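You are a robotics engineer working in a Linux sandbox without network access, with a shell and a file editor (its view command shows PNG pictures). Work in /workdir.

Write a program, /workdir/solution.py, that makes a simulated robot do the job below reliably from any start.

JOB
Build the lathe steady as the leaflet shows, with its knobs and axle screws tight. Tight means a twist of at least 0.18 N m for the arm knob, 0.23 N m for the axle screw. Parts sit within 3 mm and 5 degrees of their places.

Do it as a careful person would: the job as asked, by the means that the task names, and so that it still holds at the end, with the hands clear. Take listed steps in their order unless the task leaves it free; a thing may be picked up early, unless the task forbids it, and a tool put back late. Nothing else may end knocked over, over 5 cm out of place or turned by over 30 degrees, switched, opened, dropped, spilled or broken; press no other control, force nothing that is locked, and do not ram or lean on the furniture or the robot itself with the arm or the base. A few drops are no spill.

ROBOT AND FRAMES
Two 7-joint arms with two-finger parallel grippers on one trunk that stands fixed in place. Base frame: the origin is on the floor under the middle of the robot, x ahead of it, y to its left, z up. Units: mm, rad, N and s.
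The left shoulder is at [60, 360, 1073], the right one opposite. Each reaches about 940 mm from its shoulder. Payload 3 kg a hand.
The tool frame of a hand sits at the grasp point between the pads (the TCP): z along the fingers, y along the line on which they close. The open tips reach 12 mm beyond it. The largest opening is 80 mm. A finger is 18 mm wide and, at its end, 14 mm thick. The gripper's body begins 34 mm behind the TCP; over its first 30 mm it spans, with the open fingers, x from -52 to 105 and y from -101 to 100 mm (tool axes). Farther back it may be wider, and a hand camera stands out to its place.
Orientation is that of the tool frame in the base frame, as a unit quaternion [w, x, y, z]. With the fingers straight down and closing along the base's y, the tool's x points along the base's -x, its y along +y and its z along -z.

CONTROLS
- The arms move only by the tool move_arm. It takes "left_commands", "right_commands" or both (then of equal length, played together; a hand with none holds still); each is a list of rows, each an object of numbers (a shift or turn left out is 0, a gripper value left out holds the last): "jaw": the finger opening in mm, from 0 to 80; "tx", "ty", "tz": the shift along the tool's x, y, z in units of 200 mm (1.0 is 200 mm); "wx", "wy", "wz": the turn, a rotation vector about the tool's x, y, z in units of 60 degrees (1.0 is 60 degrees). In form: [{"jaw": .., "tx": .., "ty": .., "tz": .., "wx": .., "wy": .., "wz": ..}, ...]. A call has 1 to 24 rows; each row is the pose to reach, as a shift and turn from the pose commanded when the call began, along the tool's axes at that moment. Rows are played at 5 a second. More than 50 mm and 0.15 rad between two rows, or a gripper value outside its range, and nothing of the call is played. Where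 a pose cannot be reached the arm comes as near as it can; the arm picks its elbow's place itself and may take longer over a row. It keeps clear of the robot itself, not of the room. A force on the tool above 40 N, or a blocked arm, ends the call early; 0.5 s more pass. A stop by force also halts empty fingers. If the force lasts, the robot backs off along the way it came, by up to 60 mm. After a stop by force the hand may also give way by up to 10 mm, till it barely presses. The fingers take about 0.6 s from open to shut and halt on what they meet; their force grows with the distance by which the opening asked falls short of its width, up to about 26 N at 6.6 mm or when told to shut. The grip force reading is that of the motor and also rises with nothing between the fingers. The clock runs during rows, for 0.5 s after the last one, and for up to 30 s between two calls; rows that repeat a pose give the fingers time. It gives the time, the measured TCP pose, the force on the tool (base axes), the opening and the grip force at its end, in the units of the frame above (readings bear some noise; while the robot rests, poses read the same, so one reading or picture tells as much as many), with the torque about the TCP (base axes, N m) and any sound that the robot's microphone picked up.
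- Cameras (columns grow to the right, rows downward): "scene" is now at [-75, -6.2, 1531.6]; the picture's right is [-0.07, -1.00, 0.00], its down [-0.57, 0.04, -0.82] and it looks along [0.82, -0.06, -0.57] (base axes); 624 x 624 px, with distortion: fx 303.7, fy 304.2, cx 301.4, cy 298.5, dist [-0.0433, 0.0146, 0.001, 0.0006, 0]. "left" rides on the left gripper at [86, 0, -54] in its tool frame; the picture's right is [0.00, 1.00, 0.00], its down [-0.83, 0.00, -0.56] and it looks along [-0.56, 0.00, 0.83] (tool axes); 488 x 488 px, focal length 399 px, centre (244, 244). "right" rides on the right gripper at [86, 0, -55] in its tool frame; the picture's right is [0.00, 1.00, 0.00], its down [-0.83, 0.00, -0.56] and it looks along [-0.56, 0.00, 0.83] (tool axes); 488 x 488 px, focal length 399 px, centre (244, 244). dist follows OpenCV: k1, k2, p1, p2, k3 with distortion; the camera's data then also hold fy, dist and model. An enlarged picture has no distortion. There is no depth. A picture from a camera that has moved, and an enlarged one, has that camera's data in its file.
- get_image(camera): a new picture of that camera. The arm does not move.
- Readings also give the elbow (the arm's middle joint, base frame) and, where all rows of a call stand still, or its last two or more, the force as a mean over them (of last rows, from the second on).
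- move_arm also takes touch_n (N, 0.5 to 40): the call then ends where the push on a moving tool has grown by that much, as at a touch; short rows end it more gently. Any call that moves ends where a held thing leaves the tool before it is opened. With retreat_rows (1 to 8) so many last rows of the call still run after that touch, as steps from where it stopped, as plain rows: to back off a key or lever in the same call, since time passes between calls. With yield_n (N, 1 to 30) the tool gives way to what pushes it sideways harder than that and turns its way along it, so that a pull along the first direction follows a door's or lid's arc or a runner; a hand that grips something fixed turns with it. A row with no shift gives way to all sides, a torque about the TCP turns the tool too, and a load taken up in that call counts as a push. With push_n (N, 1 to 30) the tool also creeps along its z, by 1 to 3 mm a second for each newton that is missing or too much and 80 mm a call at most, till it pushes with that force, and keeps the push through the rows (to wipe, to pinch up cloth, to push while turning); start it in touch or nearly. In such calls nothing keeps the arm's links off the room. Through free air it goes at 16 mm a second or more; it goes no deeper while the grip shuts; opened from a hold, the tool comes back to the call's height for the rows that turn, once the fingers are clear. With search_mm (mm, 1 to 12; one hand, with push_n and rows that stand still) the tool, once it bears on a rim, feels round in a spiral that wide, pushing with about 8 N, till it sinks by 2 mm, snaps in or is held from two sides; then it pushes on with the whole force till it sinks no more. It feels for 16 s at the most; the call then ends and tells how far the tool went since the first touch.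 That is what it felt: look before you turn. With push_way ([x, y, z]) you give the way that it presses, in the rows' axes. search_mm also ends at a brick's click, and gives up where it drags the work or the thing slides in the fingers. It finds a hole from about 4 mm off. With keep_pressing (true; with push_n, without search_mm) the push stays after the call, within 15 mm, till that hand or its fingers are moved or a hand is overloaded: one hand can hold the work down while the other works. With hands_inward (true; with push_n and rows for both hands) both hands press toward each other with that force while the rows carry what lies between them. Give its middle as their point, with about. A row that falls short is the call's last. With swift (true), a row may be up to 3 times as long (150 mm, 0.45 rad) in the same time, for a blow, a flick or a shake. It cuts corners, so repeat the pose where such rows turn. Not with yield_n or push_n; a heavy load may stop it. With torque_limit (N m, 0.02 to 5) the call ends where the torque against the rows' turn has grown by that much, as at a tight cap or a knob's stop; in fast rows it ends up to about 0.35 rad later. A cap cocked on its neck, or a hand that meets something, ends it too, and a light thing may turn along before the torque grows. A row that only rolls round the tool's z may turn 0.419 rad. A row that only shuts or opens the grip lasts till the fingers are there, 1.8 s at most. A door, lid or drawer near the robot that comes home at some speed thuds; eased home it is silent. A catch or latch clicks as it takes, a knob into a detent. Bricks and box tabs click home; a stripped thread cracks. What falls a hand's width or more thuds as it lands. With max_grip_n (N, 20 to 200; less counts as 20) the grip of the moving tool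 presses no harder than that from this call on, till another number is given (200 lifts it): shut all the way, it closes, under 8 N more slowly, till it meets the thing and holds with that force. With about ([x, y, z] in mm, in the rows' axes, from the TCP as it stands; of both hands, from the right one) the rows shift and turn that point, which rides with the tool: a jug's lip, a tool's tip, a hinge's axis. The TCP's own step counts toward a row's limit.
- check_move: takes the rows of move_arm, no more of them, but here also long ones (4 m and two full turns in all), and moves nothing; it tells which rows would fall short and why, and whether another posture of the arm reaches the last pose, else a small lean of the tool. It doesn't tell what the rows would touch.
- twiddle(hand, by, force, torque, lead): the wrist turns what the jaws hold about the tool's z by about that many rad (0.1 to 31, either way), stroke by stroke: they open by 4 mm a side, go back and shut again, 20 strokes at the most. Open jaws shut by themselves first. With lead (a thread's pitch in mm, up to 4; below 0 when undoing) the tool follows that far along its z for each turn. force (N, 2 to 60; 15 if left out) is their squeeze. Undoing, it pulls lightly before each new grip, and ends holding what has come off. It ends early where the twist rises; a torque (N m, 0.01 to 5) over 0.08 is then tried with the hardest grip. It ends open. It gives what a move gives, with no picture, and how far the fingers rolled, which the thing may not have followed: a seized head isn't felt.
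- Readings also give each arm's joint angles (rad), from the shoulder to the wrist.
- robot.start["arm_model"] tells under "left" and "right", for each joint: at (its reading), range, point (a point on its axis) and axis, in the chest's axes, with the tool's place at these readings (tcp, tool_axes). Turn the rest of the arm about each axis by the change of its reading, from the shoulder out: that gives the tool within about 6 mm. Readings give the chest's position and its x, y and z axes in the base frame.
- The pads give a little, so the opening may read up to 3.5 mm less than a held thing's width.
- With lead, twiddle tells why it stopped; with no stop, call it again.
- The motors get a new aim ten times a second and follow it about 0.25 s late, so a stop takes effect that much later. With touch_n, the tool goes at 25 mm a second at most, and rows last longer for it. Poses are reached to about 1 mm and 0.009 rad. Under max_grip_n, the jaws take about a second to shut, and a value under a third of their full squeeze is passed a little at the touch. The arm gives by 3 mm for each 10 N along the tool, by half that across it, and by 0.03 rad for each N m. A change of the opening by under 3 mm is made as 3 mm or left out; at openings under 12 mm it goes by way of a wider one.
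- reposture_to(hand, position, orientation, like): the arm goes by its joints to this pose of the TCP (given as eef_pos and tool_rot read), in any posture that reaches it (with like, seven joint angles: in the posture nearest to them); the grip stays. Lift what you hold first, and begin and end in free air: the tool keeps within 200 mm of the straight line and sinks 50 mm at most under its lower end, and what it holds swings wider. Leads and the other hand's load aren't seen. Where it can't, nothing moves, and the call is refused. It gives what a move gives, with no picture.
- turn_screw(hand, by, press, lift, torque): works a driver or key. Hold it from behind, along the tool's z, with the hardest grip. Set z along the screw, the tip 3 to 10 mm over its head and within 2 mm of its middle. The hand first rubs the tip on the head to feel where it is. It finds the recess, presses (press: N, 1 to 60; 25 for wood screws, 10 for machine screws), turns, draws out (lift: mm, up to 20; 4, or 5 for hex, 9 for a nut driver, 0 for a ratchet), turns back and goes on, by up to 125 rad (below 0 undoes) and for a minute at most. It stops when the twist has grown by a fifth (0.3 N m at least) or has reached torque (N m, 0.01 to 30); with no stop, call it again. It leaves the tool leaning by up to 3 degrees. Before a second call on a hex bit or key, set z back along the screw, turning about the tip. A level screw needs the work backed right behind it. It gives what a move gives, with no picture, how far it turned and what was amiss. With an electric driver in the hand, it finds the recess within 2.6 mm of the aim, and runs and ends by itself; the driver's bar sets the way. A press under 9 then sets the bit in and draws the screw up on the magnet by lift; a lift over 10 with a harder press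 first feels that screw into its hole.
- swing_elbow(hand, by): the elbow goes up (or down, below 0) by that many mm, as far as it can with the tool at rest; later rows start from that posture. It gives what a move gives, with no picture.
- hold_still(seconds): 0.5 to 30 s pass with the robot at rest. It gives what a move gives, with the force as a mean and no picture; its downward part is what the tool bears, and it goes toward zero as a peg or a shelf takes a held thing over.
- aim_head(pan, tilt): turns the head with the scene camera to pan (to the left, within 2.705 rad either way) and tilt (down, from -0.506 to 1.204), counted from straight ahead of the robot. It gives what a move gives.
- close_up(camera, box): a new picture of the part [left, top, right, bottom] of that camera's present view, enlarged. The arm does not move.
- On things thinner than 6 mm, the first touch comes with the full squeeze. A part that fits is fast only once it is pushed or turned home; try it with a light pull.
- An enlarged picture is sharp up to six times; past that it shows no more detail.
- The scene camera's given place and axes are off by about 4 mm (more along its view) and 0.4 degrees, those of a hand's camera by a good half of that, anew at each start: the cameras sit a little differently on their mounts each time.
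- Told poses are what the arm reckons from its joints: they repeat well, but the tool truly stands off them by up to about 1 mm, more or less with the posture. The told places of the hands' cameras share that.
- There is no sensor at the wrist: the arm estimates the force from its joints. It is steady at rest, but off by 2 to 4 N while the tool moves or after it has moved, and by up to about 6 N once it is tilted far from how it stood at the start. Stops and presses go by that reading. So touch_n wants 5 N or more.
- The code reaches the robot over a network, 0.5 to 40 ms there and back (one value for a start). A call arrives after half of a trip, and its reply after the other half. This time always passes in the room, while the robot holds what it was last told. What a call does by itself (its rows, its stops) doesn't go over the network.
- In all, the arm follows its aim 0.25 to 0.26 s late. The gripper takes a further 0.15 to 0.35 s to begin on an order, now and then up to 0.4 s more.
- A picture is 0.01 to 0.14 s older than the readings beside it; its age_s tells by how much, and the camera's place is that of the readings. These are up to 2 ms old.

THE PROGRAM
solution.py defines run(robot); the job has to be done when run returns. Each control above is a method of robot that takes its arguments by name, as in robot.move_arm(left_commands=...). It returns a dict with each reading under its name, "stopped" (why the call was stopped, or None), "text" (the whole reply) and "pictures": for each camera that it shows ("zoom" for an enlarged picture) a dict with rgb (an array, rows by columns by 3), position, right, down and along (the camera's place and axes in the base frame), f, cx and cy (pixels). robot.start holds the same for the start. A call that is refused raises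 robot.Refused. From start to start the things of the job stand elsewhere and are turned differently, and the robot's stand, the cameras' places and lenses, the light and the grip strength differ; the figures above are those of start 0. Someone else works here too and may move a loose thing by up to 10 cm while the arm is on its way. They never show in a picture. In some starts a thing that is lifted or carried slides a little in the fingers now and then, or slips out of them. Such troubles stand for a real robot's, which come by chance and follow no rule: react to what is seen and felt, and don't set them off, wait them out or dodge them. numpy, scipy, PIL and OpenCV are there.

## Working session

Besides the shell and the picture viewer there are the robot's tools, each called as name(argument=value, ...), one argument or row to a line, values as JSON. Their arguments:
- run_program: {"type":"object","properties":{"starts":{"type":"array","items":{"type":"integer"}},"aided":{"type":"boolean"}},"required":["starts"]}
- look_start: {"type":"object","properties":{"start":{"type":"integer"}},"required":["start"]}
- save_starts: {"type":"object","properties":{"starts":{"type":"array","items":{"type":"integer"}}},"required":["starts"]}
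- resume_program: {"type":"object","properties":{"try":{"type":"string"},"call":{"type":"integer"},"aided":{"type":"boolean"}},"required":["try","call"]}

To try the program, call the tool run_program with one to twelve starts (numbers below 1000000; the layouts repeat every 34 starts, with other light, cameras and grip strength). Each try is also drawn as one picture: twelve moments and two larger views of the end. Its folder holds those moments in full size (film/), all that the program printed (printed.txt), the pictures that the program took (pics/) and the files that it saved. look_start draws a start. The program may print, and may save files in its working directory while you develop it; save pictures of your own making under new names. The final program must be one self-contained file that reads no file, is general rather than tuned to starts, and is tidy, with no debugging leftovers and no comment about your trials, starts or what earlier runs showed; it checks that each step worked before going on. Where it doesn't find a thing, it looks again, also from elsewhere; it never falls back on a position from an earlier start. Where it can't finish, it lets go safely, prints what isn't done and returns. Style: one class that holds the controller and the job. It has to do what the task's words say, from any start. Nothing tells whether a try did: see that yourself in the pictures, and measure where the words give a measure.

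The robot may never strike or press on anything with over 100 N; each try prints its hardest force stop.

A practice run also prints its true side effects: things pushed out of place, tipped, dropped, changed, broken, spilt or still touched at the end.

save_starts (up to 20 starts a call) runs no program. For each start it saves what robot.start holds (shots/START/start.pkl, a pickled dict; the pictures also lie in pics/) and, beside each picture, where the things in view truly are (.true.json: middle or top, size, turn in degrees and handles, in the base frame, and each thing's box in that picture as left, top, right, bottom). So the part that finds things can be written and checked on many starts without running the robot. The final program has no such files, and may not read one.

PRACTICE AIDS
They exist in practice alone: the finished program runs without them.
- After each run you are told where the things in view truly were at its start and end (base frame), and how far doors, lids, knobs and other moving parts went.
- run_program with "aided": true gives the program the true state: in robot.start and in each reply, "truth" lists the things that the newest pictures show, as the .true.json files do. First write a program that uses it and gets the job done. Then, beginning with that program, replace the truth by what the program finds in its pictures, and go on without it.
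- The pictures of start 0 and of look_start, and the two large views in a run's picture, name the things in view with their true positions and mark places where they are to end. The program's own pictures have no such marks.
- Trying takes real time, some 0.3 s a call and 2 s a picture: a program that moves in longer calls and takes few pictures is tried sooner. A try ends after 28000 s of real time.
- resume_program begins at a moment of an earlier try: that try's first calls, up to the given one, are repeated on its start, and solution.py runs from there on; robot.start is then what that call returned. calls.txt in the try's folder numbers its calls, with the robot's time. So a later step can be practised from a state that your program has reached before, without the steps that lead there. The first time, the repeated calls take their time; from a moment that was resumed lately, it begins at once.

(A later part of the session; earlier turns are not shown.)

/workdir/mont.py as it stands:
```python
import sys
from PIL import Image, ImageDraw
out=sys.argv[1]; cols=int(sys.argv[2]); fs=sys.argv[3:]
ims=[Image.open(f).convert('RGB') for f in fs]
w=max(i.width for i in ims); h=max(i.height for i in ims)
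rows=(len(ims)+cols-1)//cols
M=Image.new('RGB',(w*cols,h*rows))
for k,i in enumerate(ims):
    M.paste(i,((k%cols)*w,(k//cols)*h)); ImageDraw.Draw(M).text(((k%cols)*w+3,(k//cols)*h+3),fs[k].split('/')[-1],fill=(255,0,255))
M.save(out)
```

```bash
cd /workdir; python3 mont.py pics/m.png 3 runs/029_start36/f0114_pick.jpg runs/029_start36/f0148_pick.jpg runs/029_start36/f0194_pick.jpg runs/029_start36/f0229_pick.jpg runs/029_start36/f0252_pick.jpg runs/029_start36/f0282_pick.jpg; sed -n 1,60p runs/029_start36/log.txt | cut -c1-240
```

```text
   0    0.0 >get_bearings
   0    0.0  >seek_ring
   4    9.7  >calibrate right
  10   24.9  >calibrate left
  49   65.1  fit get_bearings d [-0.13  0.13 -0.  ] r [-0.  0. -0.] match 0.88/2647
  49   65.1  fit fit_key d [0.54 0.53 0.38] r [ 1.4 -1.5 -0. ] match 0.90/356
  49   65.1  fit fit_key d [0.09 0.01 0.34] r [ 0.  -0.2  0. ] match 0.90/357
  49   65.1  stock: ring [755.  -63.1 749.1] tilt0.0>0 yaw-89.9 key [ 865.9 -339.7  751.8] tilt2.2>-140 yaw90.1 missing {}
  49   65.1      arm [666 377 746] t0 m0.94; [755 274 755] t0 m0.93; [632 259 757] t4 m0.92;
  49   65.1      foot [820 334 764] t0 m0.94;
  49   65.1      wheel [ 812 -275  758] t0 m0.97; [ 614 -279  758] t0 m0.93; [ 788 -463  754] t19 m0.89;
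  49   65.1      axle [ 818 -340  764] t0 m0.83; [ 688 -439  764] t0 m0.76; [ 607 -479  755] t0 m0.74;
  49   65.1      screw [ 656 -489  747] t76 m0.73; [ 641 -385  756] t79 m0.69; [ 580 -357  746] t80 m0.58;
  49   65.1      knob [918 169 751] t0 m0.93; [807 174 760] t0 m0.87; [849 243 760] t0 m0.78;
  49   65.1      washer [707 155 754] t0 m0.98; [906 283 754] t0 m0.97; [788 118 754] t0 m0.96;
  49   65.1 >add foot
  49   65.1  >slide_ring [719.  -51.1 749.1] tilt0.0>0 yaw-62.9
  53   96.4   fit sight_ring d [-0.71  0.83  0.01] r [0.2] match 0.64/529 of 64 64 55 47 52
  56  102.0   lower left off [ 0.18  0.71 -0.23] rot 0.2 F [-1.1, 0.4, 1.6] str 669
  57  103.8   shut 56.2
  61  110.8   fit sight_ring d [ 1.33 -3.04 -0.  ] r [-2.6] match 0.64/521 of 52 63 46 52 47
  61  110.8  <plan PLAN idx 0 cost 3.0 | foot [819.9 334.4 749.1] tilt0.0>-144 yaw110.2 m0.94 | pick left [819.9 334.4 770.1] yaw-69 lean0>35 g(0, 0)[ 0.  0. 21.] open44 | put left [666.6  67.4 788.1] yaw23 lean0>-40 g(0, 0)[ 0.  0. 21.] op
  63  114.5   seen foot [820.9 335.2 749.1] tilt0.0>109 yaw110.2 m0.96 d [1.02 0.86 0.02]
  66  119.7   lower left off [ 0.39 -0.32  0.28] rot 0.4 F [0.0, -0.8, 0.7] str 680
  67  121.5   shut 27.7
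  68  123.6  <pick True 
  68  123.6  >mount 0
  70  127.1   fit see_held d [-0.29  0.03  0.21] r [ 0.1 -0.3 -0.1] match 0.97/279 of 
  71  127.1   fit sight_ring d [ 1.45 -0.41  0.01] r [-0.2] match 0.79/107 of 79 79 54 60 43
  71  127.1   fit seat_in d [0.03 0.01 0.  ] r [0. 0. 0.] match 0.83/54
  74  135.1    lower left off [-0.01 -0.05  0.15] rot 0.2 F [-0.7, -0.6, 1.6] str 593
  74  135.1   <insert True 
  77  138.6    fit sight_ring d [-0.18  0.29  0.01] r [0.] match 0.80/546 of 
  77  138.6    fit seat_in d [ 0.02  0.02 -0.  ] r [-0. -0.  0.] match 0.93/255
  77  138.6    fit see_seated d [ 0.17  0.08 -0.02] r [0.1] match 0.94/326 of 
  77  138.6 >add arm
  77  138.6  <plan PLAN idx 1 cost 7.4 | arm [755.1 274.3 749.1] tilt0.0>179 yaw-89.9 m0.93 | pick left [755.1 290.3 765.8] yaw-89 lean0>0 g(0, 0)[-16.    0.   16.7] open44 | put left [764.2   2.1 783.8] yaw53 lean0>-16 g(0, 0)[-16.    0.  
  79  143.1   seen arm [755.1 275.2 749.1] tilt0.0>-42 yaw-89.9 m0.98 d [-0.01  0.89  0.01]
  82  148.1   lower left off [-0.82 -0.44 -0.42] rot 0.3 F [-0.3, 1.2, 1.7] str 618
  83  149.9   shut 27.0
  84  152.0  <pick True 
  84  152.0  >mount 1
  86  157.0   fit see_held d [-0.12  0.07 -0.29] r [ 0.   0.2 -0.2] match 0.90/271 of 
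  87  157.0   fit sight_ring d [-0.48 -0.38 -0.  ] r [-0.2] match 0.94/453 of 
  87  157.0   fit seat_in d [ 0.   -0.03  0.  ] r [ 0. -0.  0.] match 0.92/250
  90  165.9    lower left off [ 0.11 -0.57  0.01] rot 0.1 F [-4.7, 2.6, 4.0] str 706
  90  165.9   <insert True 
  93  169.5    fit sight_ring d [-0.04 -0.7   0.02] r [0.1] match 0.82/630 of 
  93  169.5    arm1 True at [-0.67 -0.34] yaw 0.0 hole [-0.67 -0.37] 0.83/313 0.96/279 0.69/284 0.75/271
  93  169.5 >add arm
  93  169.5  <plan PLAN idx 2 cost 5.3 | arm [631.5 259.  751. ] tilt4.8>14 yaw-83.9 m0.92 | pick left [632.8 259.4 767.6] yaw-83 lean4>-165 g(0, 0)[ 0.   0.  16.7] open44 | put left [635.2 -46.7 783.9] yaw173 lean0>60 g(0, 0)[ 0.   0.  16.
  95  174.6   seen arm [633.1 260.2 749.1] tilt0.0>-73 yaw-83.9 m0.99 d [ 1.08  1.08 -1.85]
  98  179.6   lower left off [ 0.55  0.28 -0.62] rot 0.3 F [-1.6, -0.8, 1.3] str 503
  99  180.9   shut 27.0
 100  183.1  <pick True 
 100  183.1  >mount 2
 102  187.0   fit see_held d [-0.32  0.06 -1.09] r [-0.   0.1 -0.1] match 0.90/335 of 
 103  187.0   fit sight_ring d [0.21 1.16 0.  ] r [0.3] match 0.87/426 of 
 103  187.0   fit seat_in d [-0.02 -0.01  0.  ] r [-0.  0. -0.] match 0.93/241
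 106  196.1    lower left off [-0.02  0.56  0.61] rot 0.2 F [0.0, 0.8, 5.1] str 622
```

View /workdir/pics/m.png

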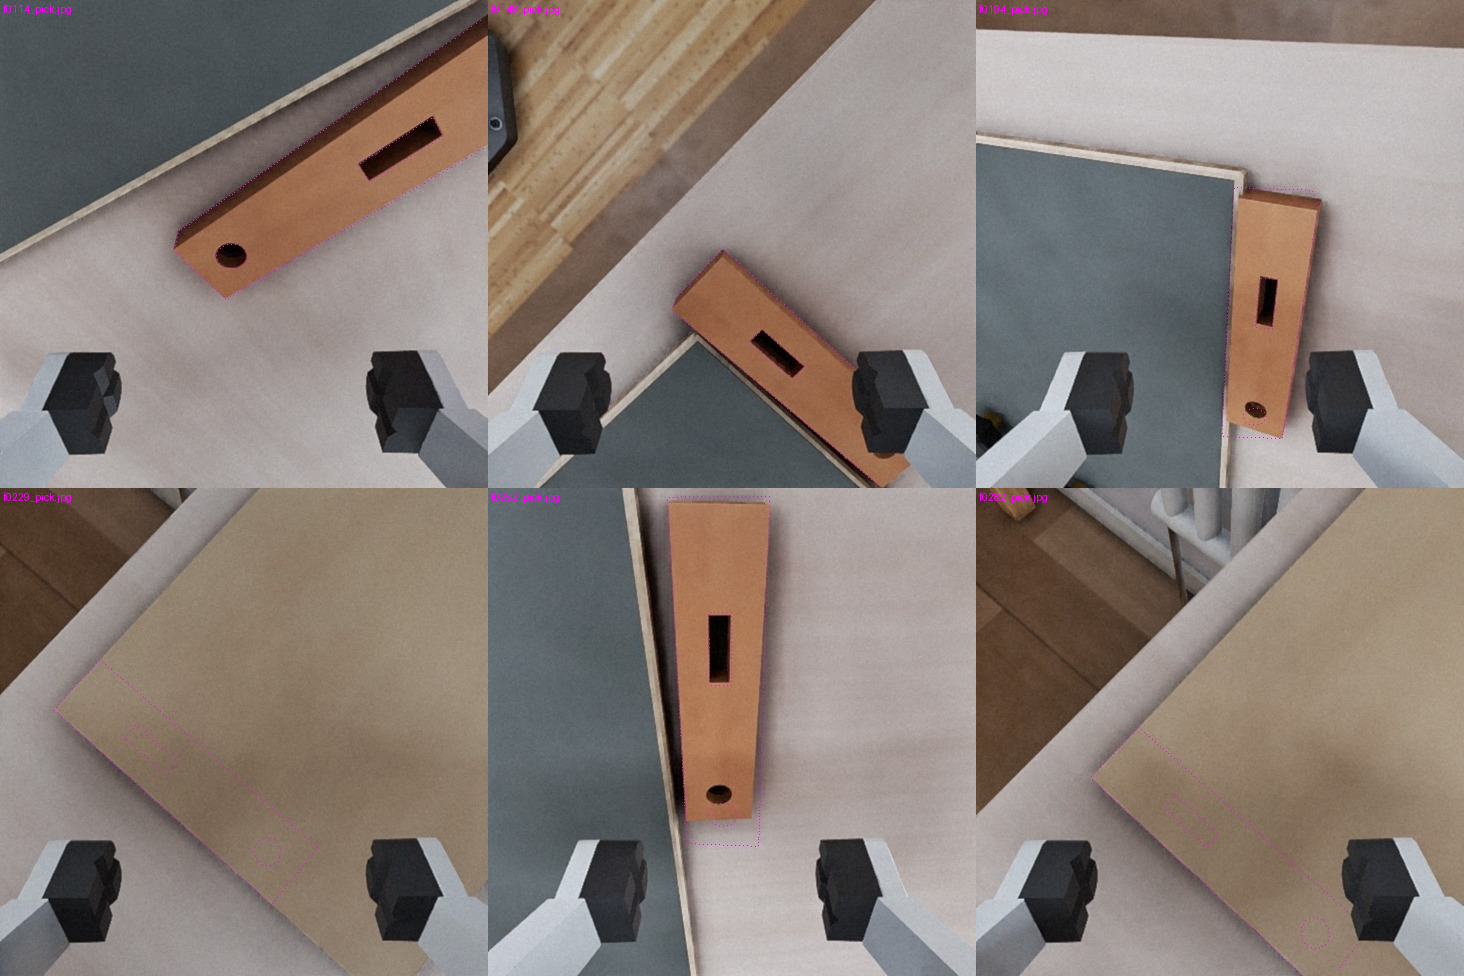

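```bash
cd /workdir; cat src/f_plan.py
```

```text
# ---------------------------------------------------------------- ways to hold a part

# width: between the pads; span: the stretch of the part's height that the pads may bear on, of which they need `least`;
# tcp: its height in a straight grip; twins: turns about z that leave the part alike; tilt: the most (degrees) between
# fingers and axis; entry: the height over its seat at which the part meets its peg or hole; drop: a fall that it takes.
HOLDS = {
    "foot": Bag(width=28.0, span=(5, 29), least=8, tcp=21.0, twins=2, tilt=36, entry=16.0, drop=2.0),
    "arm": Bag(width=28.0, span=(0.5, 11.5), least=3.5, tcp=16.7, twins=1, tilt=28, entry=28.0, drop=2.0),
    "washer": Bag(width=26.0, span=(0.5, 8.5), least=3.5, tcp=13.5, twins=24, tilt=55, entry=16.0, drop=3.0),
    "knob": Bag(width=28.5, span=(10, 21), least=5, tcp=19.0, twins=6, tilt=136, entry=7.0, drop=0.8),
    "axle": Bag(width=12.0, span=(12, 29), least=7, tcp=27.0, twins=24, tilt=136, entry=6.0, drop=0.8),
    "wheel": Bag(width=38.0, span=(2.5, 15.5), least=5, tcp=17.0, twins=24, tilt=55, entry=19.0, drop=3.0),
    "screw": Bag(width=5.7, span=(7, 34), least=9, tcp=28.0, twins=24, tilt=118, entry=35.5, drop=3.0),
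}
KEY_GRIP, KEY_DEPTH = 106.0, 41.0
RING_LANE = (cylinder(129, 0, 30), block(68, 148, 0, 30, (-120, 0)))
STEADY_ROOM = (block(100, 170, 0, 30, (-125, 0)), *[block(80, 90, 0, 30, heading(a)[:2] * 125, a) for a in STUDS])
CLEARANCES = ((4, 16, 0.0), (2, 12, 0.7), (1, 8, 2.0), (0, 5, 5.0))  # free margin, extra opening, cost


def make_grip(rotation, anchor, spot, width, cost=0.0, family=None, across=True):
    """A grip: `part` is the part's pose in the tool frame, with its point `anchor` at a spot (x, z) of the pads.

    With a direct grip the part can be mounted, and is let go `rise` above its seat. `doubt` is the play that
    the pads leave to the part, and `reading` the range in which the shut jaws then stand.
    """
    part = pose(np.array([spot[0], 0, spot[1]]) - rotation @ anchor, rotation)
    return Bag(part=part, tool=inverse(part), width=width, cost=cost, family=family, across=across, direct=False, rise=0.0,
               doubt=[1.5, 0.1, 1.5, 0.01, 0.05, 0.01], reading=(max(1.5, width - 5), width + 1.2))


def bearing_length(kind, grip, anchor, spin):
    """The length on which the pads bear on the part, or zero if a wider piece of it is in the hand's way."""
    hold, points = HOLDS[kind], apply(grip.part, MODELS[kind].skin)
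    beside = (np.abs(points[:, 1]) > grip.width / 2 + 0.6) & (np.abs(points[:, 0]) < 9.2) & (points[:, 2] < 12.5)
    if beside.any() or points[:, 2].min() < -31:
        return 0.0
    lengths = []
    for x in (-5.7, 5.7) if kind == "knob" and not spin else (anchor[0],):
        line = apply(grip.part, np.linspace([x, 0, hold.span[0]], [x, 0, hold.span[1]], 40))
        lengths.append(((np.abs(line[:, 0]) < 8.3) & (line[:, 2] > -4.5) & (line[:, 2] < 11)).mean() * np.ptp(hold.span))
    return min(lengths)


def grips_across(kind):
    """Grips that close across the part's axis."""
    hold, found = HOLDS[kind], []
    middle = np.mean(hold.span)
    anchors = {"arm": [(x, 0, middle) for x in (0, -16, 16)], "foot": [(x, 0, middle) for x in (0, -20, 20)],
               "screw": [(0, 0, middle + z) for z in (-2, -1, 0, 1, 2)]}.get(kind, [(0, 0, middle)])
    for tilt, spin, anchor in product(range(-135, 136, 9), {"arm": (0, 180), "knob": (0, 30)}.get(kind, (0,)), anchors):
        if abs(tilt) > hold.tilt:
            continue
        rotation = turn([0, deg(tilt), 0]) @ FINGERS_DOWN @ turn(UP * deg(spin))
        depths = (3.5, 6, 7.8, 9.5, 11, 12.5) if tilt else hold.tcp - middle + np.array([0, 1.5, 3, 5, 8])
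        for spot in product((0,) if kind in BARS else (0, -3, 3, -6, 6), depths):
            grip = make_grip(rotation, anchor, spot, 31.6 if spin == 30 else hold.width, 0.0, (tilt, spin))
            length = bearing_length(kind, grip, anchor, spin)
            if length < hold.least:
                continue
            grip.cost = (4 * hold.least / length + 0.1 * abs(spot[0]) + 0.03 * abs(anchor[0]) + 0.5 * (spin == 30)
                         + 0.03 * abs(tilt) * (kind != "screw"))
            if kind == "screw":
                depth = min(9.0, apply(grip.tool, fingers(0, 0, 99))[:, 2].min() - 1.3)
                grip.direct, grip.rise = depth > 5.5 and 25 < abs(tilt) < 65, hold.entry - depth
                grip.cost += (0.3 * (9 - depth) + 1.5 * (tilt > 0)) * grip.direct
            else:
                grip.direct = not tilt and not spot[0] and spin != 30
                grip.cost += 0.1 * spot[1] * grip.direct
                if grip.direct:
                    grip.doubt = [1.5, 0.1, 1.5, 0.003, 0.02, 0.003] if kind in BARS else [0.3, 0.1, 2, 0.003, 0.01, 0.01]
            found.append(grip)
    return found


def grips_on_flange(kind):
    """Grips that close across the flange of a lying part."""
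    flange = MODELS[kind].solids[1]
    return [make_grip(turn([0, deg(tilt), 0]) @ FINGERS_DOWN, flange.frame[:3, 3], spot, 2 * flange.half[0],
                      6 + 0.2 * abs(spot[0]) + 0.2 * spot[1], (tilt, 2), False)
            for tilt in (*range(45, 136, 9), *range(-135, -44, 9)) for spot in product((0, -3.5, 3.5, -6, 6), (6, 8, 9.5))]


def grips_along(kind):
    """Grips that close on the two ends of a lying part."""
    shape = MODELS[kind]
    return [make_grip(turn([deg(skew), 0, 0]), shape.middle, spot, shape.height, 8 + 0.2 * abs(spot[0]) + 0.2 * spot[1], (skew, 1), False)
            for skew in (*range(70, 111, 10), *range(-110, -69, 10)) for spot in product((0, -4, 4), (5, 6.5, 8))]


@cache
def grips(kind, direct=False):
    found = grips_across(kind) + (grips_on_flange(kind) + grips_along(kind) if kind in ("screw", "axle") else [])
    return [grip for grip in found if grip.direct or not direct]


def pinch_fit(points, spots):
    """How the pads meet a body, given in the tool's axes, when it is shifted to each of the spots (x, z).

    Gives the y of both contacts and how far they are from facing each other: infinite if one is off its pad.
    """
    x, y, z = points.T.astype(np.float32)
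    x, z = (own + shifts[:, None] for own, shifts in zip((x, z), spots.T.astype(np.float32)))
    between, padded = (np.abs(x) < 9.2) & (z < 12.5), (np.abs(x) < 7.8) & (z > -4.5) & (z < 11)
    high, low = np.where(between, y, -99).max(1), np.where(between, y, 99).min(1)
    contacts = [padded & (y > high[:, None] - 0.7), padded & (y < low[:, None] + 0.7)]
    misses = [np.where(contacts, place, np.inf).min(2).max(0) - np.where(contacts, place, -np.inf).max(2).min(0) for place in (x, z)]
    return high, low, np.hypot(*np.maximum(misses, 0))


def pinches(thing):
    """Makeshift grips from all sides, for a part that no proper grip can take as it lies. It may turn in them."""
    shape, found = MODELS[thing.kind], []
    points = np.vstack([skin(solid, max(2.0, solid.half[:2].max() / 14)) for solid in shape.solids])
    offsets = {"screw": np.outer([-8, 4, 15], UP), "axle": np.outer([-5, 5], UP)}.get(thing.kind, np.zeros((1, 3)))
    anchors = shape.middle + (np.outer([0, -35, 35], [1, 0, 0]) if thing.kind in BARS else offsets)
    spots = np.array(list(product((0, -3.5, 3.5, -7, 7, -10, 10), (4, 7, 9.5, 12, 14.5))))
    outward = min((centre_of(thing) - shoulder for shoulder in SHOULDERS.values()), key=np.linalg.norm)
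    for yaw, tilt, roll, anchor in product(range(0, 360, 15), range(-49, 50, 7), range(-20, 21, 10), anchors):
        tool = turn(UP * (bearing(outward) + deg(yaw))) @ FINGERS_DOWN @ turn([0, deg(tilt), 0]) @ turn([deg(roll), 0, 0])
        rotation = tool.T @ thing.pose[:3, :3]
        if (HAND_CORNERS @ tool[2]).min() < -30:
            continue
        for spot, high, low, miss in zip(spots, *pinch_fit((points - anchor) @ rotation.T, spots)):
            if miss < 0.4 * (high - low) < 19:
                cost = 6 + 12 * miss / (high - low) + 0.25 * abs(spot[0]) + 0.03 * spot[1] ** 2
                grip = make_grip(rotation, anchor + rotation[1] * (high + low) / 2, spot, np.ceil(high - low), cost, (tilt, roll), False)
                grip.doubt, grip.reading = [2, 1, 2, 0.15, 0.15, 0.15], (1.5, grip.width + 3)
                found.append(grip)
    return found


def ring_grips():
    """Grips on the ring's band, with one finger in the bore."""
    return [make_grip(FINGERS_DOWN @ turn(UP * (side * np.pi / 2 - a)), heading(a) * 96, (0, depth), 58.0, depth / 3)
            for a in deg(np.arange(-135, 136, 15)) for side in (1, -1) for depth in (17, 24)]


def head_grip():
    """The grip on a screw's head, with the fingertips."""
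    head = MODELS["screw"].solids[-1]
    return make_grip(FINGERS_DOWN, UP * head.cloud[:, 2].min(), (0, 13), 2 * head.half[0])


def key_grip(frame):
    """The grip on the key's handle, from above, with the camera toward the robot's left."""
    grip = make_grip(FINGERS_DOWN @ turn(UP * np.pi * (frame[1, 0] > 0)), UP * KEY_GRIP, (0, 0), 20.0)
    grip.doubt = [1.5, 0.3, 1.5, 0.01, 0.04, 0.01]
    return grip


def within_reach(hand, frame, part, pivot, most):
    """The tool pose for the key's frame, leaned toward the robot as far as the reach asks and by `most` degrees at most."""
    axis = np.cross(frame[:3, 1] * np.sign(frame[0, 1]), UP)
    tools = [turned(frame, axis * lean, apply(frame, UP * pivot)) @ inverse(part) for lean in deg(np.arange(0, most + 0.1, 0.5))]
    return next((tool for tool in tools if posture(hand, tool)[0] < 710), tools[-1])


def lies(frame):
    return abs(frame[2, 2]) < 0.7


def twins(kind, frame):
    """The poses in which a part looks as it does in this one. One that lies on its side may also be rolled a little."""
    count = HOLDS[kind].twins
    if count == 24 and tilt_of(frame) > 0.02:
        frame = pose(frame[:3, 3], turn(UP * bearing(frame[:3, 2])) @ turn([0, tilt_of(frame), 0]))
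    spins = np.arange(count) * 360 / count
    if lies(frame):
        spins = np.add.outer(spins[::12 if count == 24 else 1], np.arange(-18, 19, 6)).ravel()
    return np.array([frame @ level_pose((0, 0, 0), spin) for spin in deg(spins)])


def nearest_twin(kind, frame, like):
    """The twin of a part's pose that is turned least against another pose."""
    if kind in DISCS and frame[:3, 2] @ like[:3, 2] < 0:
        frame = flipped(frame, MODELS[kind].middle[2])
    count, own = HOLDS[kind].twins, frame[:3, :3].T @ like[:3, :3]
    spin = np.arctan2(own[1, 0] - own[0, 1], own[0, 0] + own[1, 1])
    return frame @ level_pose((0, 0, 0), spin if count == 24 or lies(frame) else spin - wrap(spin, 2 * np.pi / count))


# ---------------------------------------------------------------- planning

def margins(heights):
    """A height map widened by each margin that the planner asks about."""
    return {margin: widen(heights, margin) for margin in (0, 1, 2, 4, 7)}


def tightness(room, tools, width):
    """The cost of the lack of room around tool poses, and the opening that the fingers can have there."""
    cost, opening = np.full(len(tools), np.inf), np.zeros(len(tools))
    left = np.flatnonzero((headroom(room[0], tools, fingers(width, width + 5, 99)) > 0.7)
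                          & (headroom(room[7], tools, HAND_CORNERS) > 3))
    for margin, extra, price in CLEARANCES:
        wide = min(80.0, width + extra)
        clear = headroom(room[margin], tools[left], fingers(width, wide)) > 0.7
        cost[left[clear]], opening[left[clear]], left = price, wide, left[~clear]
    clear = np.isfinite(cost)
    spare = headroom(room[7], tools[clear], HAND)
    cost[clear] += np.where(spare > 3, 1.5 * ramp(-spare, -12, -3), np.inf)
    return cost, opening


def stances(hand, frames, choices, room, rise=None, bias=None):
    """For each grip that has room at one of a part's twin poses, the best way: cost, tool pose and opening.

    rise lifts the part (by default by the grip's own rise); bias adds a cost for tool poses.
    """
    if not choices:
        return {}
    tools = frames[None] @ np.array([grip.tool for grip in choices])[:, None]
    tools[..., 2, 3] += np.array([[grip.rise] for grip in choices]) if rise is None else rise
    which, _ = usable = np.nonzero((np.abs(tools[..., 2, 1]) < 0.36) & (tools[..., 2, 2] < -0.3))
    tools, widths = tools[usable], np.array([grip.width for grip in choices])[which]
    cost = (strain(hand, tools) * 3 + 0.2 * np.abs(posture(hand, tools)[2] + 0.4) + 8 * np.abs(tools[:, 2, 1])
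            + 3 * (1 + tools[:, 2, 2]) + (bias(tools) if bias else 0))
    openings = np.zeros(len(tools))
    for width in np.unique(widths):
        group = np.isfinite(cost) & (widths == width)
        price, openings[group] = tightness(room, tools[group], float(width))
        cost[group] += price
    best = {}
    for index in np.argsort(cost)[:np.isfinite(cost).sum()]:
        grip = choices[which[index]]
        best.setdefault(id(grip), Bag(hand=hand, grip=grip, tool=tools[index], opening=openings[index], cost=cost[index]))
    return best


def pairings(picks, puts):
    """Plans made of a pick and a put with the same grip."""
    return [Bag(pick=pick, put=puts[key], cost=pick.cost + pick.grip.cost + puts[key].cost)
            for key, pick in picks.items() if key in puts]


def cheapest(plans):
    return min(plans, key=lambda plan: plan.cost, default=None)


def varied(picks, each=4):
    """The best few picks of each family of grips."""
    families = {}
    for key, pick in sorted(picks.items(), key=lambda item: item[1].cost + item[1].grip.cost):
        families.setdefault(pick.grip.family, []).append((key, pick))
    return {key: pick for members in families.values() for key, pick in members[:each] + members[each::5][:each]}


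def resting_places(kind, tilt, board, heights, rank):
    """Poses in which a part can lie on level, free ground, in the order given by rank(middles)."""
    grid = [(x, y, 0) for x in (-178, -141, *range(-120, 101, 30)) for y in range(-480, 481, 25)]
    spots, wide, narrow, found = apply(board, grid), widen(heights, 7), -widen(-heights, 3), []
    for rotation in attitudes(kind, [tilt], 30):
        points = (MODELS[kind].skin - MODELS[kind].middle) @ rotation.T
        tops = height_at(wide, spots[:, None] + points).max(1)
        floors = height_at(narrow, spots[:, None] + points[points[:, 2] < points[:, 2].min() + 3]).min(1)
        for spot, top in zip(spots[tops - floors < 1], tops[tops - floors < 1]):
            if abs(top - board[2, 3]) < BOARD_TOP + 1:
                found.append(centred(kind, np.r_[spot[:2], top - points[:, 2].min()], rotation))
    ranks = rank(np.array([apply(frame, MODELS[kind].middle) for frame in found]).reshape(-1, 3))
    return [found[index] for index in np.argsort(ranks)[:np.isfinite(ranks).sum()]]


def plan_setting_down(kind, picks, rests, room, bias, sequel):
    """The best way to take a part to one of the rests. sequel(rest) is the cost of going on from there."""
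    plans = []
    for rest in rests[:900]:
        frames = twins(kind, rest)
        plan = cheapest(plan for hand, own in picks.items() for plan in pairings(
            own, stances(hand, frames, [pick.grip for pick in own.values()], room, HOLDS[kind].drop, bias)))
        if plan:
            plan.cost += sequel(rest)
            plans += [plan] if np.isfinite(plan.cost) else []
        if len(plans) >= (16 if kind in ("screw", *BARS) else 8):
            break
    return cheapest(plans)


def pushes(hand, thing, way, length, room, own, bias):
    """Ways to push a thing with shut fingers, `length` mm along a level direction. `own` is the thing's height map."""
    points, tips = apply(thing.pose, MODELS[thing.kind].skin), fingers(0, 0)
    aim = points[points[:, 2] > points[:, 2].max() - 2].mean(0) * [1, 1, 0]
    leans = [(0, 0), *product(deg([20, 40]), bearing(aim - SHOULDERS[hand]) + deg([0, 60, -60, 120, -120]))]
    for yaw, (lean, toward) in product(bearing(way) + deg([0, 90, 180, 270]), leans):
        tool = tool_pose(aim, yaw, lean, toward)
        path = np.array([shifted(tool, way * step - tool[:3, 2] * [9, 9, 0]) for step in np.arange(-75, length, 3)])
        floors, tops = -headroom(room[2], path, tips), -headroom(own, path, tips)
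        levels = np.maximum.accumulate(floors[::-1])[::-1] + 1.5
        for start in np.flatnonzero((tops < levels)[:20] & (tops.max() > levels + 4)[:20])[-1:]:
            lane = path[start:start + length // 3 + 2] + pose(UP * levels[start], np.zeros((3, 3))) * [[1], [1], [1], [0]]
            cost = 3 * strain(hand, lane).max() + lean + (levels[start] - points[:, 2].min()) / 10 + np.max(bias(lane[:1]))
            if np.isfinite(cost) and headroom(room[7], lane[::3], HAND).min() > 3:
                yield Bag(hand=hand, tool=lane[0], end=lane[-1], cost=cost, on_top=False, spare=0)


def drags(hand, thing, way, length, room, own, bias):
    """Ways to draw a thing along under the shut fingertips, which press on its middle or as near to that as they reach."""
    centre, tips = centre_of(thing), fingers(0, 0)
    outward = bearing(centre - SHOULDERS[hand])
    for short, lean, yaw in product((0, 4, 8, 12, 15), deg([0, 25, 38, 47]), deg([0, 180, 90, 270])):
        tool = tool_pose(centre - heading(outward) * short, outward + yaw, lean, outward)
        points = apply(tool, tips)
        edge = points[points[:, 2] < points[:, 2].min() + 1].mean(0)
        top = height_at(own, tool[:3, 3] - heading(outward) * 4)
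        lane = np.array([shifted(tool, np.r_[tool[:2, 3], top - 4] - edge + way * step) for step in np.linspace(0, length, 8)])
        cost = 5 + 3 * strain(hand, lane).max() + short / 3 + lean + np.max(bias(lane[:1]))
        spare = min(headroom(room[2], lane, tips).min(), headroom(room[7], lane, HAND).min()) if np.isfinite(cost) else -1
        if spare > 0:
            yield Bag(hand=hand, tool=lane[0], end=lane[-1], cost=cost, on_top=True, spare=min(spare, 8))


def plan_push(thing, room, bias, sequel):
    """The best push or drag that brings a thing to where the cost sequel(pose) of going on is finite."""
    points, plans = apply(thing.pose, MODELS[thing.kind].skin), []
    own, ground = widen(build_up(np.zeros(MAP_SIZE, np.float32), solids_of([thing])), 3), terrain(room[0])
    for way in map(heading, deg(np.arange(0, 360, 22.5))):
        for length in (18, 30, 60, 90, 120):
            lane = points + way * np.arange(3, length * 1.2, 3)[:, None, None]
            under = height_at(ground.narrow, lane)
            if (under > lane[..., 2] + 1.5).any() or under.min() < points[:, 2].min() - 25:
                break
            push = cheapest(push for hand in HANDS for manner in (pushes, drags)
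                            for push in manner(hand, thing, way, length, room, own, bias))
            if push:
                push.cost += length / 40 + sequel(lowered(thing.kind, shifted(thing.pose, way * length), ground))
                plans += [push] if np.isfinite(push.cost) else []
    return cheapest(plans)


def seat_of(kind, index, fitted):
    """Where a part belongs, in the ring's frame. What sits on an arm's inner end follows that arm."""
    if kind == "foot":
        return level_pose([-134, 0, RING_TOP], np.pi / 2)
    stud = level_pose(heading(STUDS[index]) * STUD_RADIUS, STUDS[index])
    arm = stud @ pose([-SLOT, 0, RING_TOP])
    if kind in ("arm", "washer", "knob"):
        return {"arm": arm, "washer": shifted(stud, UP * 30), "knob": shifted(stud, UP * 39)}[kind]
    seat = fitted.get(("arm", index), arm) @ pose([HOLE, 0, {"axle": 6, "wheel": 17, "screw": 0.5}[kind]])
    if kind == "screw":
        seat[:2, 3] = fitted.get(("wheel", index), seat)[:2, 3]
    return seat


def assembly(fitted, mute=lambda key: False):
    """The layers of the ring and of the parts on it, in the ring's frame, from the lowest up."""
    bare = [RING_TOP + sum(MODELS[kind].height for kind in ("arm", "washer") if (kind, index) in fitted) for index in range(3)]
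    pegs = [cylinder(3, low, STUD_TOP, heading(a)[:2] * STUD_RADIUS, 0.8) for a, low in zip(STUDS, bare)]
    ring = [*MODELS["ring"].layers[:2], layer(*pegs, *MODELS["ring"].layers[2].solids[3:])]
    groups = [(key, frame, MODELS[key[0]].layers) for key, frame in fitted.items()] + [("ring", np.eye(4), ring)]
    layers = [layer(*[placed(frame, solid) for solid in part.solids], dark=part.dark, mute=mute(key),
                    marks=[(apply(frame, points), frame[:3, :3] @ facing) for points, facing in part.marks])
              for key, frame, parts in groups for part in parts]
    return sorted(layers, key=lambda part: max(solid.cloud[:, 2].max() for solid in part.solids))


def ring_cost(frame, reach=790):
    """How hard the seats of a ring in this pose are to reach: 99 or more if one is beyond `reach`."""
    studs = apply(frame, [heading(a) * STUD_RADIUS for a in STUDS])
    axle = np.hypot(*(frame[:3, 3] - SHOULDERS["right"])[:2]) + STUD_RADIUS - SLOT + HOLE
    left, right = (np.hypot(*(studs - SHOULDERS[hand])[:, :2].T) for hand in HANDS)
    left, right, axle = (6 * ramp(span, 765, 800) ** 2 + 99 * (span > reach) for span in (left, right, axle))
    return np.minimum(left, 3 + right).sum() + axle


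def ring_places(ring, home, board):
    """Poses close to the ring's first one in which every seat is within reach of a hand: (cost, pose), best first."""
    found = []
    for x, y, yaw in product(range(-64, 25, 4), range(-48, 49, 6), range(-27, 28, 3)):
        frame = level_pose(home[:3, 3] + [x, y, 0], bearing(home[:3, 0]) + deg(yaw))
        front = apply(inverse(board) @ frame, [heading(a) * STUD_RADIUS for a in STUDS])[:, 0].min()
        moved = max(np.linalg.norm(apply(frame, point) - apply(home, point)) for point in ((0, 0, 0), (-12.5, 0, 0)))
        if moved < 65 and front > -162 and ring_cost(frame) < 99:
            away = np.linalg.norm(frame[:3, 3] - ring[:3, 3]) / 60 + abs(wrap(bearing(frame[:3, 0]) - bearing(ring[:3, 0])))
            found.append((ring_cost(frame) + away + max(0, moved - 43) / 2 + max(0, -148 - front) / 5, frame))
    return sorted(found, key=lambda place: place[0])
```

```bash
cd /workdir; cat src/b_models.py src/d_space.py
```

```text
# ---------------------------------------------------------------- the parts

RING_TOP, STUD_TOP, STUD_RADIUS, SLOT, HOLE = 18.0, 46.0, 104.0, 17.0, -45.0
STUDS = deg([0, 120, 240])
BOARD_TOP, KEY_BLOCK = 9.0, np.array([110.0, -290.0, 45.0])


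def hollow(solid, bore):
    return Bag(**{**vars(solid), "bore": bore})


def rounded(length, width, low, high, radius):
    cuts = np.array([[0, 1, 1], [1, 0, 1], [1, 1, 0], [0.42, 0.42, 0.42]]) * radius
    cloud = np.vstack([block(length - 2 * x, width - 2 * y, low + z, high - z).cloud for x, y, z in cuts])
    return Bag(**{**vars(block(length, width, low, high)), "cloud": cloud})


def cone(narrow, wide, low, high):
    return Bag(**{**vars(cylinder(wide, low, high)), "cloud": np.vstack([circle(narrow, low), circle(wide, high)])})


def opening(radius, z, centre=(0, 0), facing=UP):
    return circle(radius, z, centre), facing


def model(*layers, height):
    solids = [solid for part in layers for solid in part.solids]
    return Bag(layers=layers, solids=solids, height=height, middle=UP * height / 2,
               skin=np.vstack([skin(solid) for solid in solids]))


MODELS = {
    "board": model(
        layer(block(305, 795, -0.1, 0), dark=True),
        layer(block(160, 24, 0, 12, (-50, -292)), block(160, 24, 0, 28, (-50, -355)),
              marks=[opening(radius, z, (x, y)) for x in (-115, -50, 15)
                     for radius, z, y in ((5.4, 12, -292), (3.3, 28, -355))]),
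        layer(block(36, 40, 0, KEY_BLOCK[2], KEY_BLOCK[:2]), marks=[opening(3.8, KEY_BLOCK[2], KEY_BLOCK[:2])]),
        height=0),
    "ring": model(
        layer(hollow(cylinder(125, 0, RING_TOP), 66), block(60, 140, 0, RING_TOP, (-120, 0)),
              marks=[(circle(67.5, RING_TOP, corners=64), UP)]),
        layer(*[block(44, 6.5, RING_TOP, RING_TOP + 3.6, (heading(a) * 96.6 + heading(a + np.pi / 2) * side)[:2], a)
                for a in STUDS for side in (-18, 18)], dark=True),
        layer(*[cylinder(3, RING_TOP, STUD_TOP, heading(a)[:2] * STUD_RADIUS, 0.8) for a in STUDS],
              *[cylinder(4, RING_TOP, RING_TOP + 16, (-134, y), 0.9) for y in (-40, 40)]),
        height=36),
    "foot": model(
        layer(block(120, 28, 0, 30), marks=[opening(4.3, z, (x, 0), UP * np.sign(z - 1))
                                            for x in (-40, 40) for z in (0, 30)]),
        height=30),
    "arm": model(
        layer(block(118, 28, 0, 12), marks=[opening(5.3, 12, (HOLE, 0)), (rectangle(23, 6.9, 12, (SLOT, 0)), UP)]),
        height=12),
    "washer": model(
        layer(cylinder(13, 0, 9, chamfer=0.5), marks=[opening(3.4, 8.6), opening(3.4, 0.4, facing=-UP)]),
        height=9),
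    "knob": model(
        layer(cylinder(7, 0, 9, chamfer=0.5)),
        layer(cylinder(12.7, 9, 22, chamfer=1),
              *[cylinder(4.4, 9, 22, heading(a)[:2] * 11.4, 1, 16) for a in deg(np.arange(0, 360, 60))], dark=True),
        height=22),
    "axle": model(
        layer(cylinder(5, 0, 6, chamfer=0.5), cylinder(9, 6, 11, chamfer=0.6), cylinder(6, 11, 30, chamfer=0.6),
              marks=[opening(3.1, 29.2)]),
        height=30),
    "wheel": model(
        layer(cylinder(19, 0.4, 17.6, chamfer=2, corners=28),
              marks=[opening(6.25, 17.5), opening(6.25, 0.5, facing=-UP)]),
        height=18),
    "screw": model(
        layer(cylinder(2.85, 0, 35.5, chamfer=0.9), cylinder(8.9, 35.5, 36.8), cylinder(4.8, 36.8, 42, chamfer=0.4),
              dark=True),
        height=42),
    "key": model(
        layer(cylinder(2.5, 0, 76), dark=True),
        layer(cone(4.1, 7.9, 76, 92), rounded(75.5, 19.8, 92, 114, 3)),
        height=114),
}


# ---------------------------------------------------------------- reach

SHOULDERS = {"left": np.array([60.0, 360.0, 1073.0]), "right": np.array([60.0, -360.0, 1073.0])}
SIDES = {"left": 1, "right": -1}
UPPER_ARM, FOREARM, FOREARM_KINK, WRIST_OFFSET, HAND_LENGTH = 326.6, 392.8, 0.212, 88.0, 207.0
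ROLL_MIDDLE, ROLL_RANGE = -0.785, 2.862


def posture(hand, frames):
    """Shoulder-to-wrist distance, wrist bend, last joint's angle and forearm twist for tool poses, with the elbow up."""
    axis = frames[..., :3, 2]
    back = frames[..., :3, 3] - HAND_LENGTH * axis - SHOULDERS[hand]
    forearm = units(back * [1, 1, 0])
    offset = 0.0
    for _ in range(6):
        offset = units(offset + units(forearm - (forearm * axis).sum(-1, keepdims=True) * axis))
        wrist = back - WRIST_OFFSET * offset
        stretch = np.linalg.norm(wrist, axis=-1, keepdims=True)
        corner = np.arccos(np.clip((stretch ** 2 + FOREARM ** 2 - UPPER_ARM ** 2) / (2 * stretch * FOREARM), -1, 1))
        pitch = np.arcsin(wrist[..., 2:] / stretch) - corner - FOREARM_KINK
        forearm = np.cos(pitch) * units(wrist * [1, 1, 0]) + np.sin(pitch) * UP
    roll = np.arctan2(-(offset * frames[..., :3, 1]).sum(-1), -(offset * frames[..., :3, 0]).sum(-1))
    bend = np.arccos(np.clip((forearm * axis).sum(-1), -1, 1))
    twist = np.arccos((units(np.cross(UP, wrist)) * units(np.cross(forearm, axis))).sum(-1))
    return stretch[..., 0], bend, ROLL_MIDDLE + wrap(SIDES[hand] * roll - ROLL_MIDDLE), twist


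def nearness(hand, frames):
    """How near tool poses come to each of the arm's four limits, from 0 when far off to 1 at the limit."""
    stretch, bend, roll, twist = posture(hand, frames)
    near = [(stretch - 685) / 33, (0.7 - bend) / 0.55, (np.abs(roll - ROLL_MIDDLE) - 2.3) / 0.4, (twist - 1.7) / 0.55]
    return np.maximum(np.stack(near, -1), 0)


def strain(hand, frames):
    """Cost of coming near the arm's limits; infinite beyond them."""
    near = nearness(hand, frames)
    return np.where(near.max(-1) > 1, np.inf, near ** 2 @ [2.2, 3.0, 1.0, 1.0])


def attitude(frame):
    """The yaw and the lean (as a level vector) that give this frame through tool_pose."""
    tilt = swing(-UP, frame[:3, 2])
    return bearing(-(turn(-tilt) @ frame[:3, 0])), np.cross(UP, tilt)


def sweep(hand, start, end, roll):
    """Tool poses from start to end, four to a row, along which the last joint turns evenly from its angle `roll`.

    The lean changes evenly, early or late, and may dip on the way: whichever keeps the arm farthest from its limits.
    """
    leans, rolls = [attitude(frame)[1] for frame in (start, end)], posture(hand, np.array([start, end]))[2]
    rolls[0] = roll + wrap(rolls[0] - roll)

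    def poses(shares, haste, dip):
        mixed, eased = np.c_[1 - shares, shares], haste * shares / (1 + (haste - 1) * shares)
        lean = np.c_[1 - eased, eased] @ leans * (1 - 4 * dip * eased * (1 - eased))[:, None]
        frames = np.tile(np.eye(4), (len(shares), 1, 1))
        frames[:, :3, 3] = mixed @ [start[:3, 3], end[:3, 3]]
        frames[:, :3, :3] = Rotation.from_rotvec(np.cross(lean, UP)).as_matrix() @ FINGERS_DOWN
        spins = SIDES[hand] * (posture(hand, frames)[2] - mixed @ rolls)
        frames[:, :3, :3] = frames[:, :3, :3] @ Rotation.from_rotvec(np.outer(spins, UP)).as_matrix()
        return frames

    def demerit(style):
        return (nearness(hand, poses(shares, *style)) ** 6).mean() + 0.001 * (abs(np.log(style[0])) + style[1])

    shares = np.linspace(0, 1, 61)
    style = min(product((1, 2, 1 / 2, 5, 1 / 5, 12, 1 / 12), (0, 0.5, 1)), key=demerit)
    steps = np.diff(poses(shares, *style), axis=0)
    rows = np.maximum(np.linalg.norm(steps[:, :3, 3], axis=1) / 44, np.linalg.norm(steps[:, :3, :3], axis=(1, 2)) / 0.18)
    rows = np.r_[0, np.cumsum(rows + 1e-6)]
    return poses(np.interp(np.linspace(0, rows[-1], 4 * int(np.ceil(rows[-1])) + 1), rows, shares), *style)


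# ---------------------------------------------------------------- free space

MAP_CORNER, MAP_SIZE = np.array([400, -900]), (800, 1700)
HAND_BOXES = (((-20, -100, -104), (20, 100, -34)), ((-52, -16, -80), (-31, 16, -42)),
              ((24, -14, -80), (70, 14, -62)), ((70, -15, -78), (103, 15, -44)))
HAND = np.vstack([*[shell(low, high, 13) for low, high in HAND_BOXES],
                  *[circle(44 if z > -150 else 58, z, corners=20) for z in range(-105, -280, -22)]])
HAND_CORNERS = np.vstack([shell(low, high, 999) for low, high in HAND_BOXES])


@cache
def fingers(inner, opening, spacing=3.6):
    """Points around the room that the fingers pass while they close from an opening to an inner width."""
    points = shell((-9, 0, -33), (9, 14 + (opening - inner) / 2, 12), spacing)
    points = points[(points[:, 2] > 4) | (np.abs(points[:, 0]) > 8.9) & ((points[:, 1] == 0) | (points[:, 1] == points[:, 1].max()))]
    points[:, 1] += inner / 2 + (points[:, 1] > 0) * np.maximum(-8 - points[:, 2], 0) * 0.8
    return np.vstack([points, points * [1, -1, 1]])


def finger_blocks(opening):
    return [block(18.5, thick, low, high, (0, side * (opening + thick + 1) / 2))
            for side in (1, -1) for thick, low, high in ((14, -8, 12.5), (32, -34, -8))]


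def build_up(heights, solids):
    """A copy of a height map with solids standing on it."""
    heights = heights.copy()
    for solid in solids:
        corners = solid.cloud[:, :2] - MAP_CORNER
        low = np.clip(corners.min(0).astype(int) - 2, 0, np.array(MAP_SIZE) - 1)
        high = np.clip(corners.max(0).astype(int) + 3, low + 1, MAP_SIZE)
        mask = np.zeros(high - low, np.uint8)
        paint(mask, (corners - low)[:, ::-1])
        if getattr(solid, "bore", 0):
            paint(mask, (apply(solid.frame, circle(solid.bore, 0))[:, :2] - MAP_CORNER - low)[:, ::-1], 0)
        patch = heights[low[0]:high[0], low[1]:high[1]]
        patch[mask > 0] = np.maximum(patch[mask > 0], solid.cloud[:, 2].max())
    return heights


def widen(heights, margin):
    return cv2.dilate(heights, cv2.getStructuringElement(cv2.MORPH_ELLIPSE, (2 * margin + 1,) * 2))


def height_at(heights, points):
    cells = np.clip(np.rint(points[..., :2] - MAP_CORNER).astype(int), 0, np.array(MAP_SIZE) - 1)
    return heights[cells[..., 0], cells[..., 1]]


def headroom(heights, frames, points):
    """How far points that ride on frames stay above a height map."""
    world = points @ np.swapaxes(frames[..., :3, :3], -1, -2) + frames[..., None, :3, 3]
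    return (world[..., 2] - height_at(heights, world)).min(-1)
```

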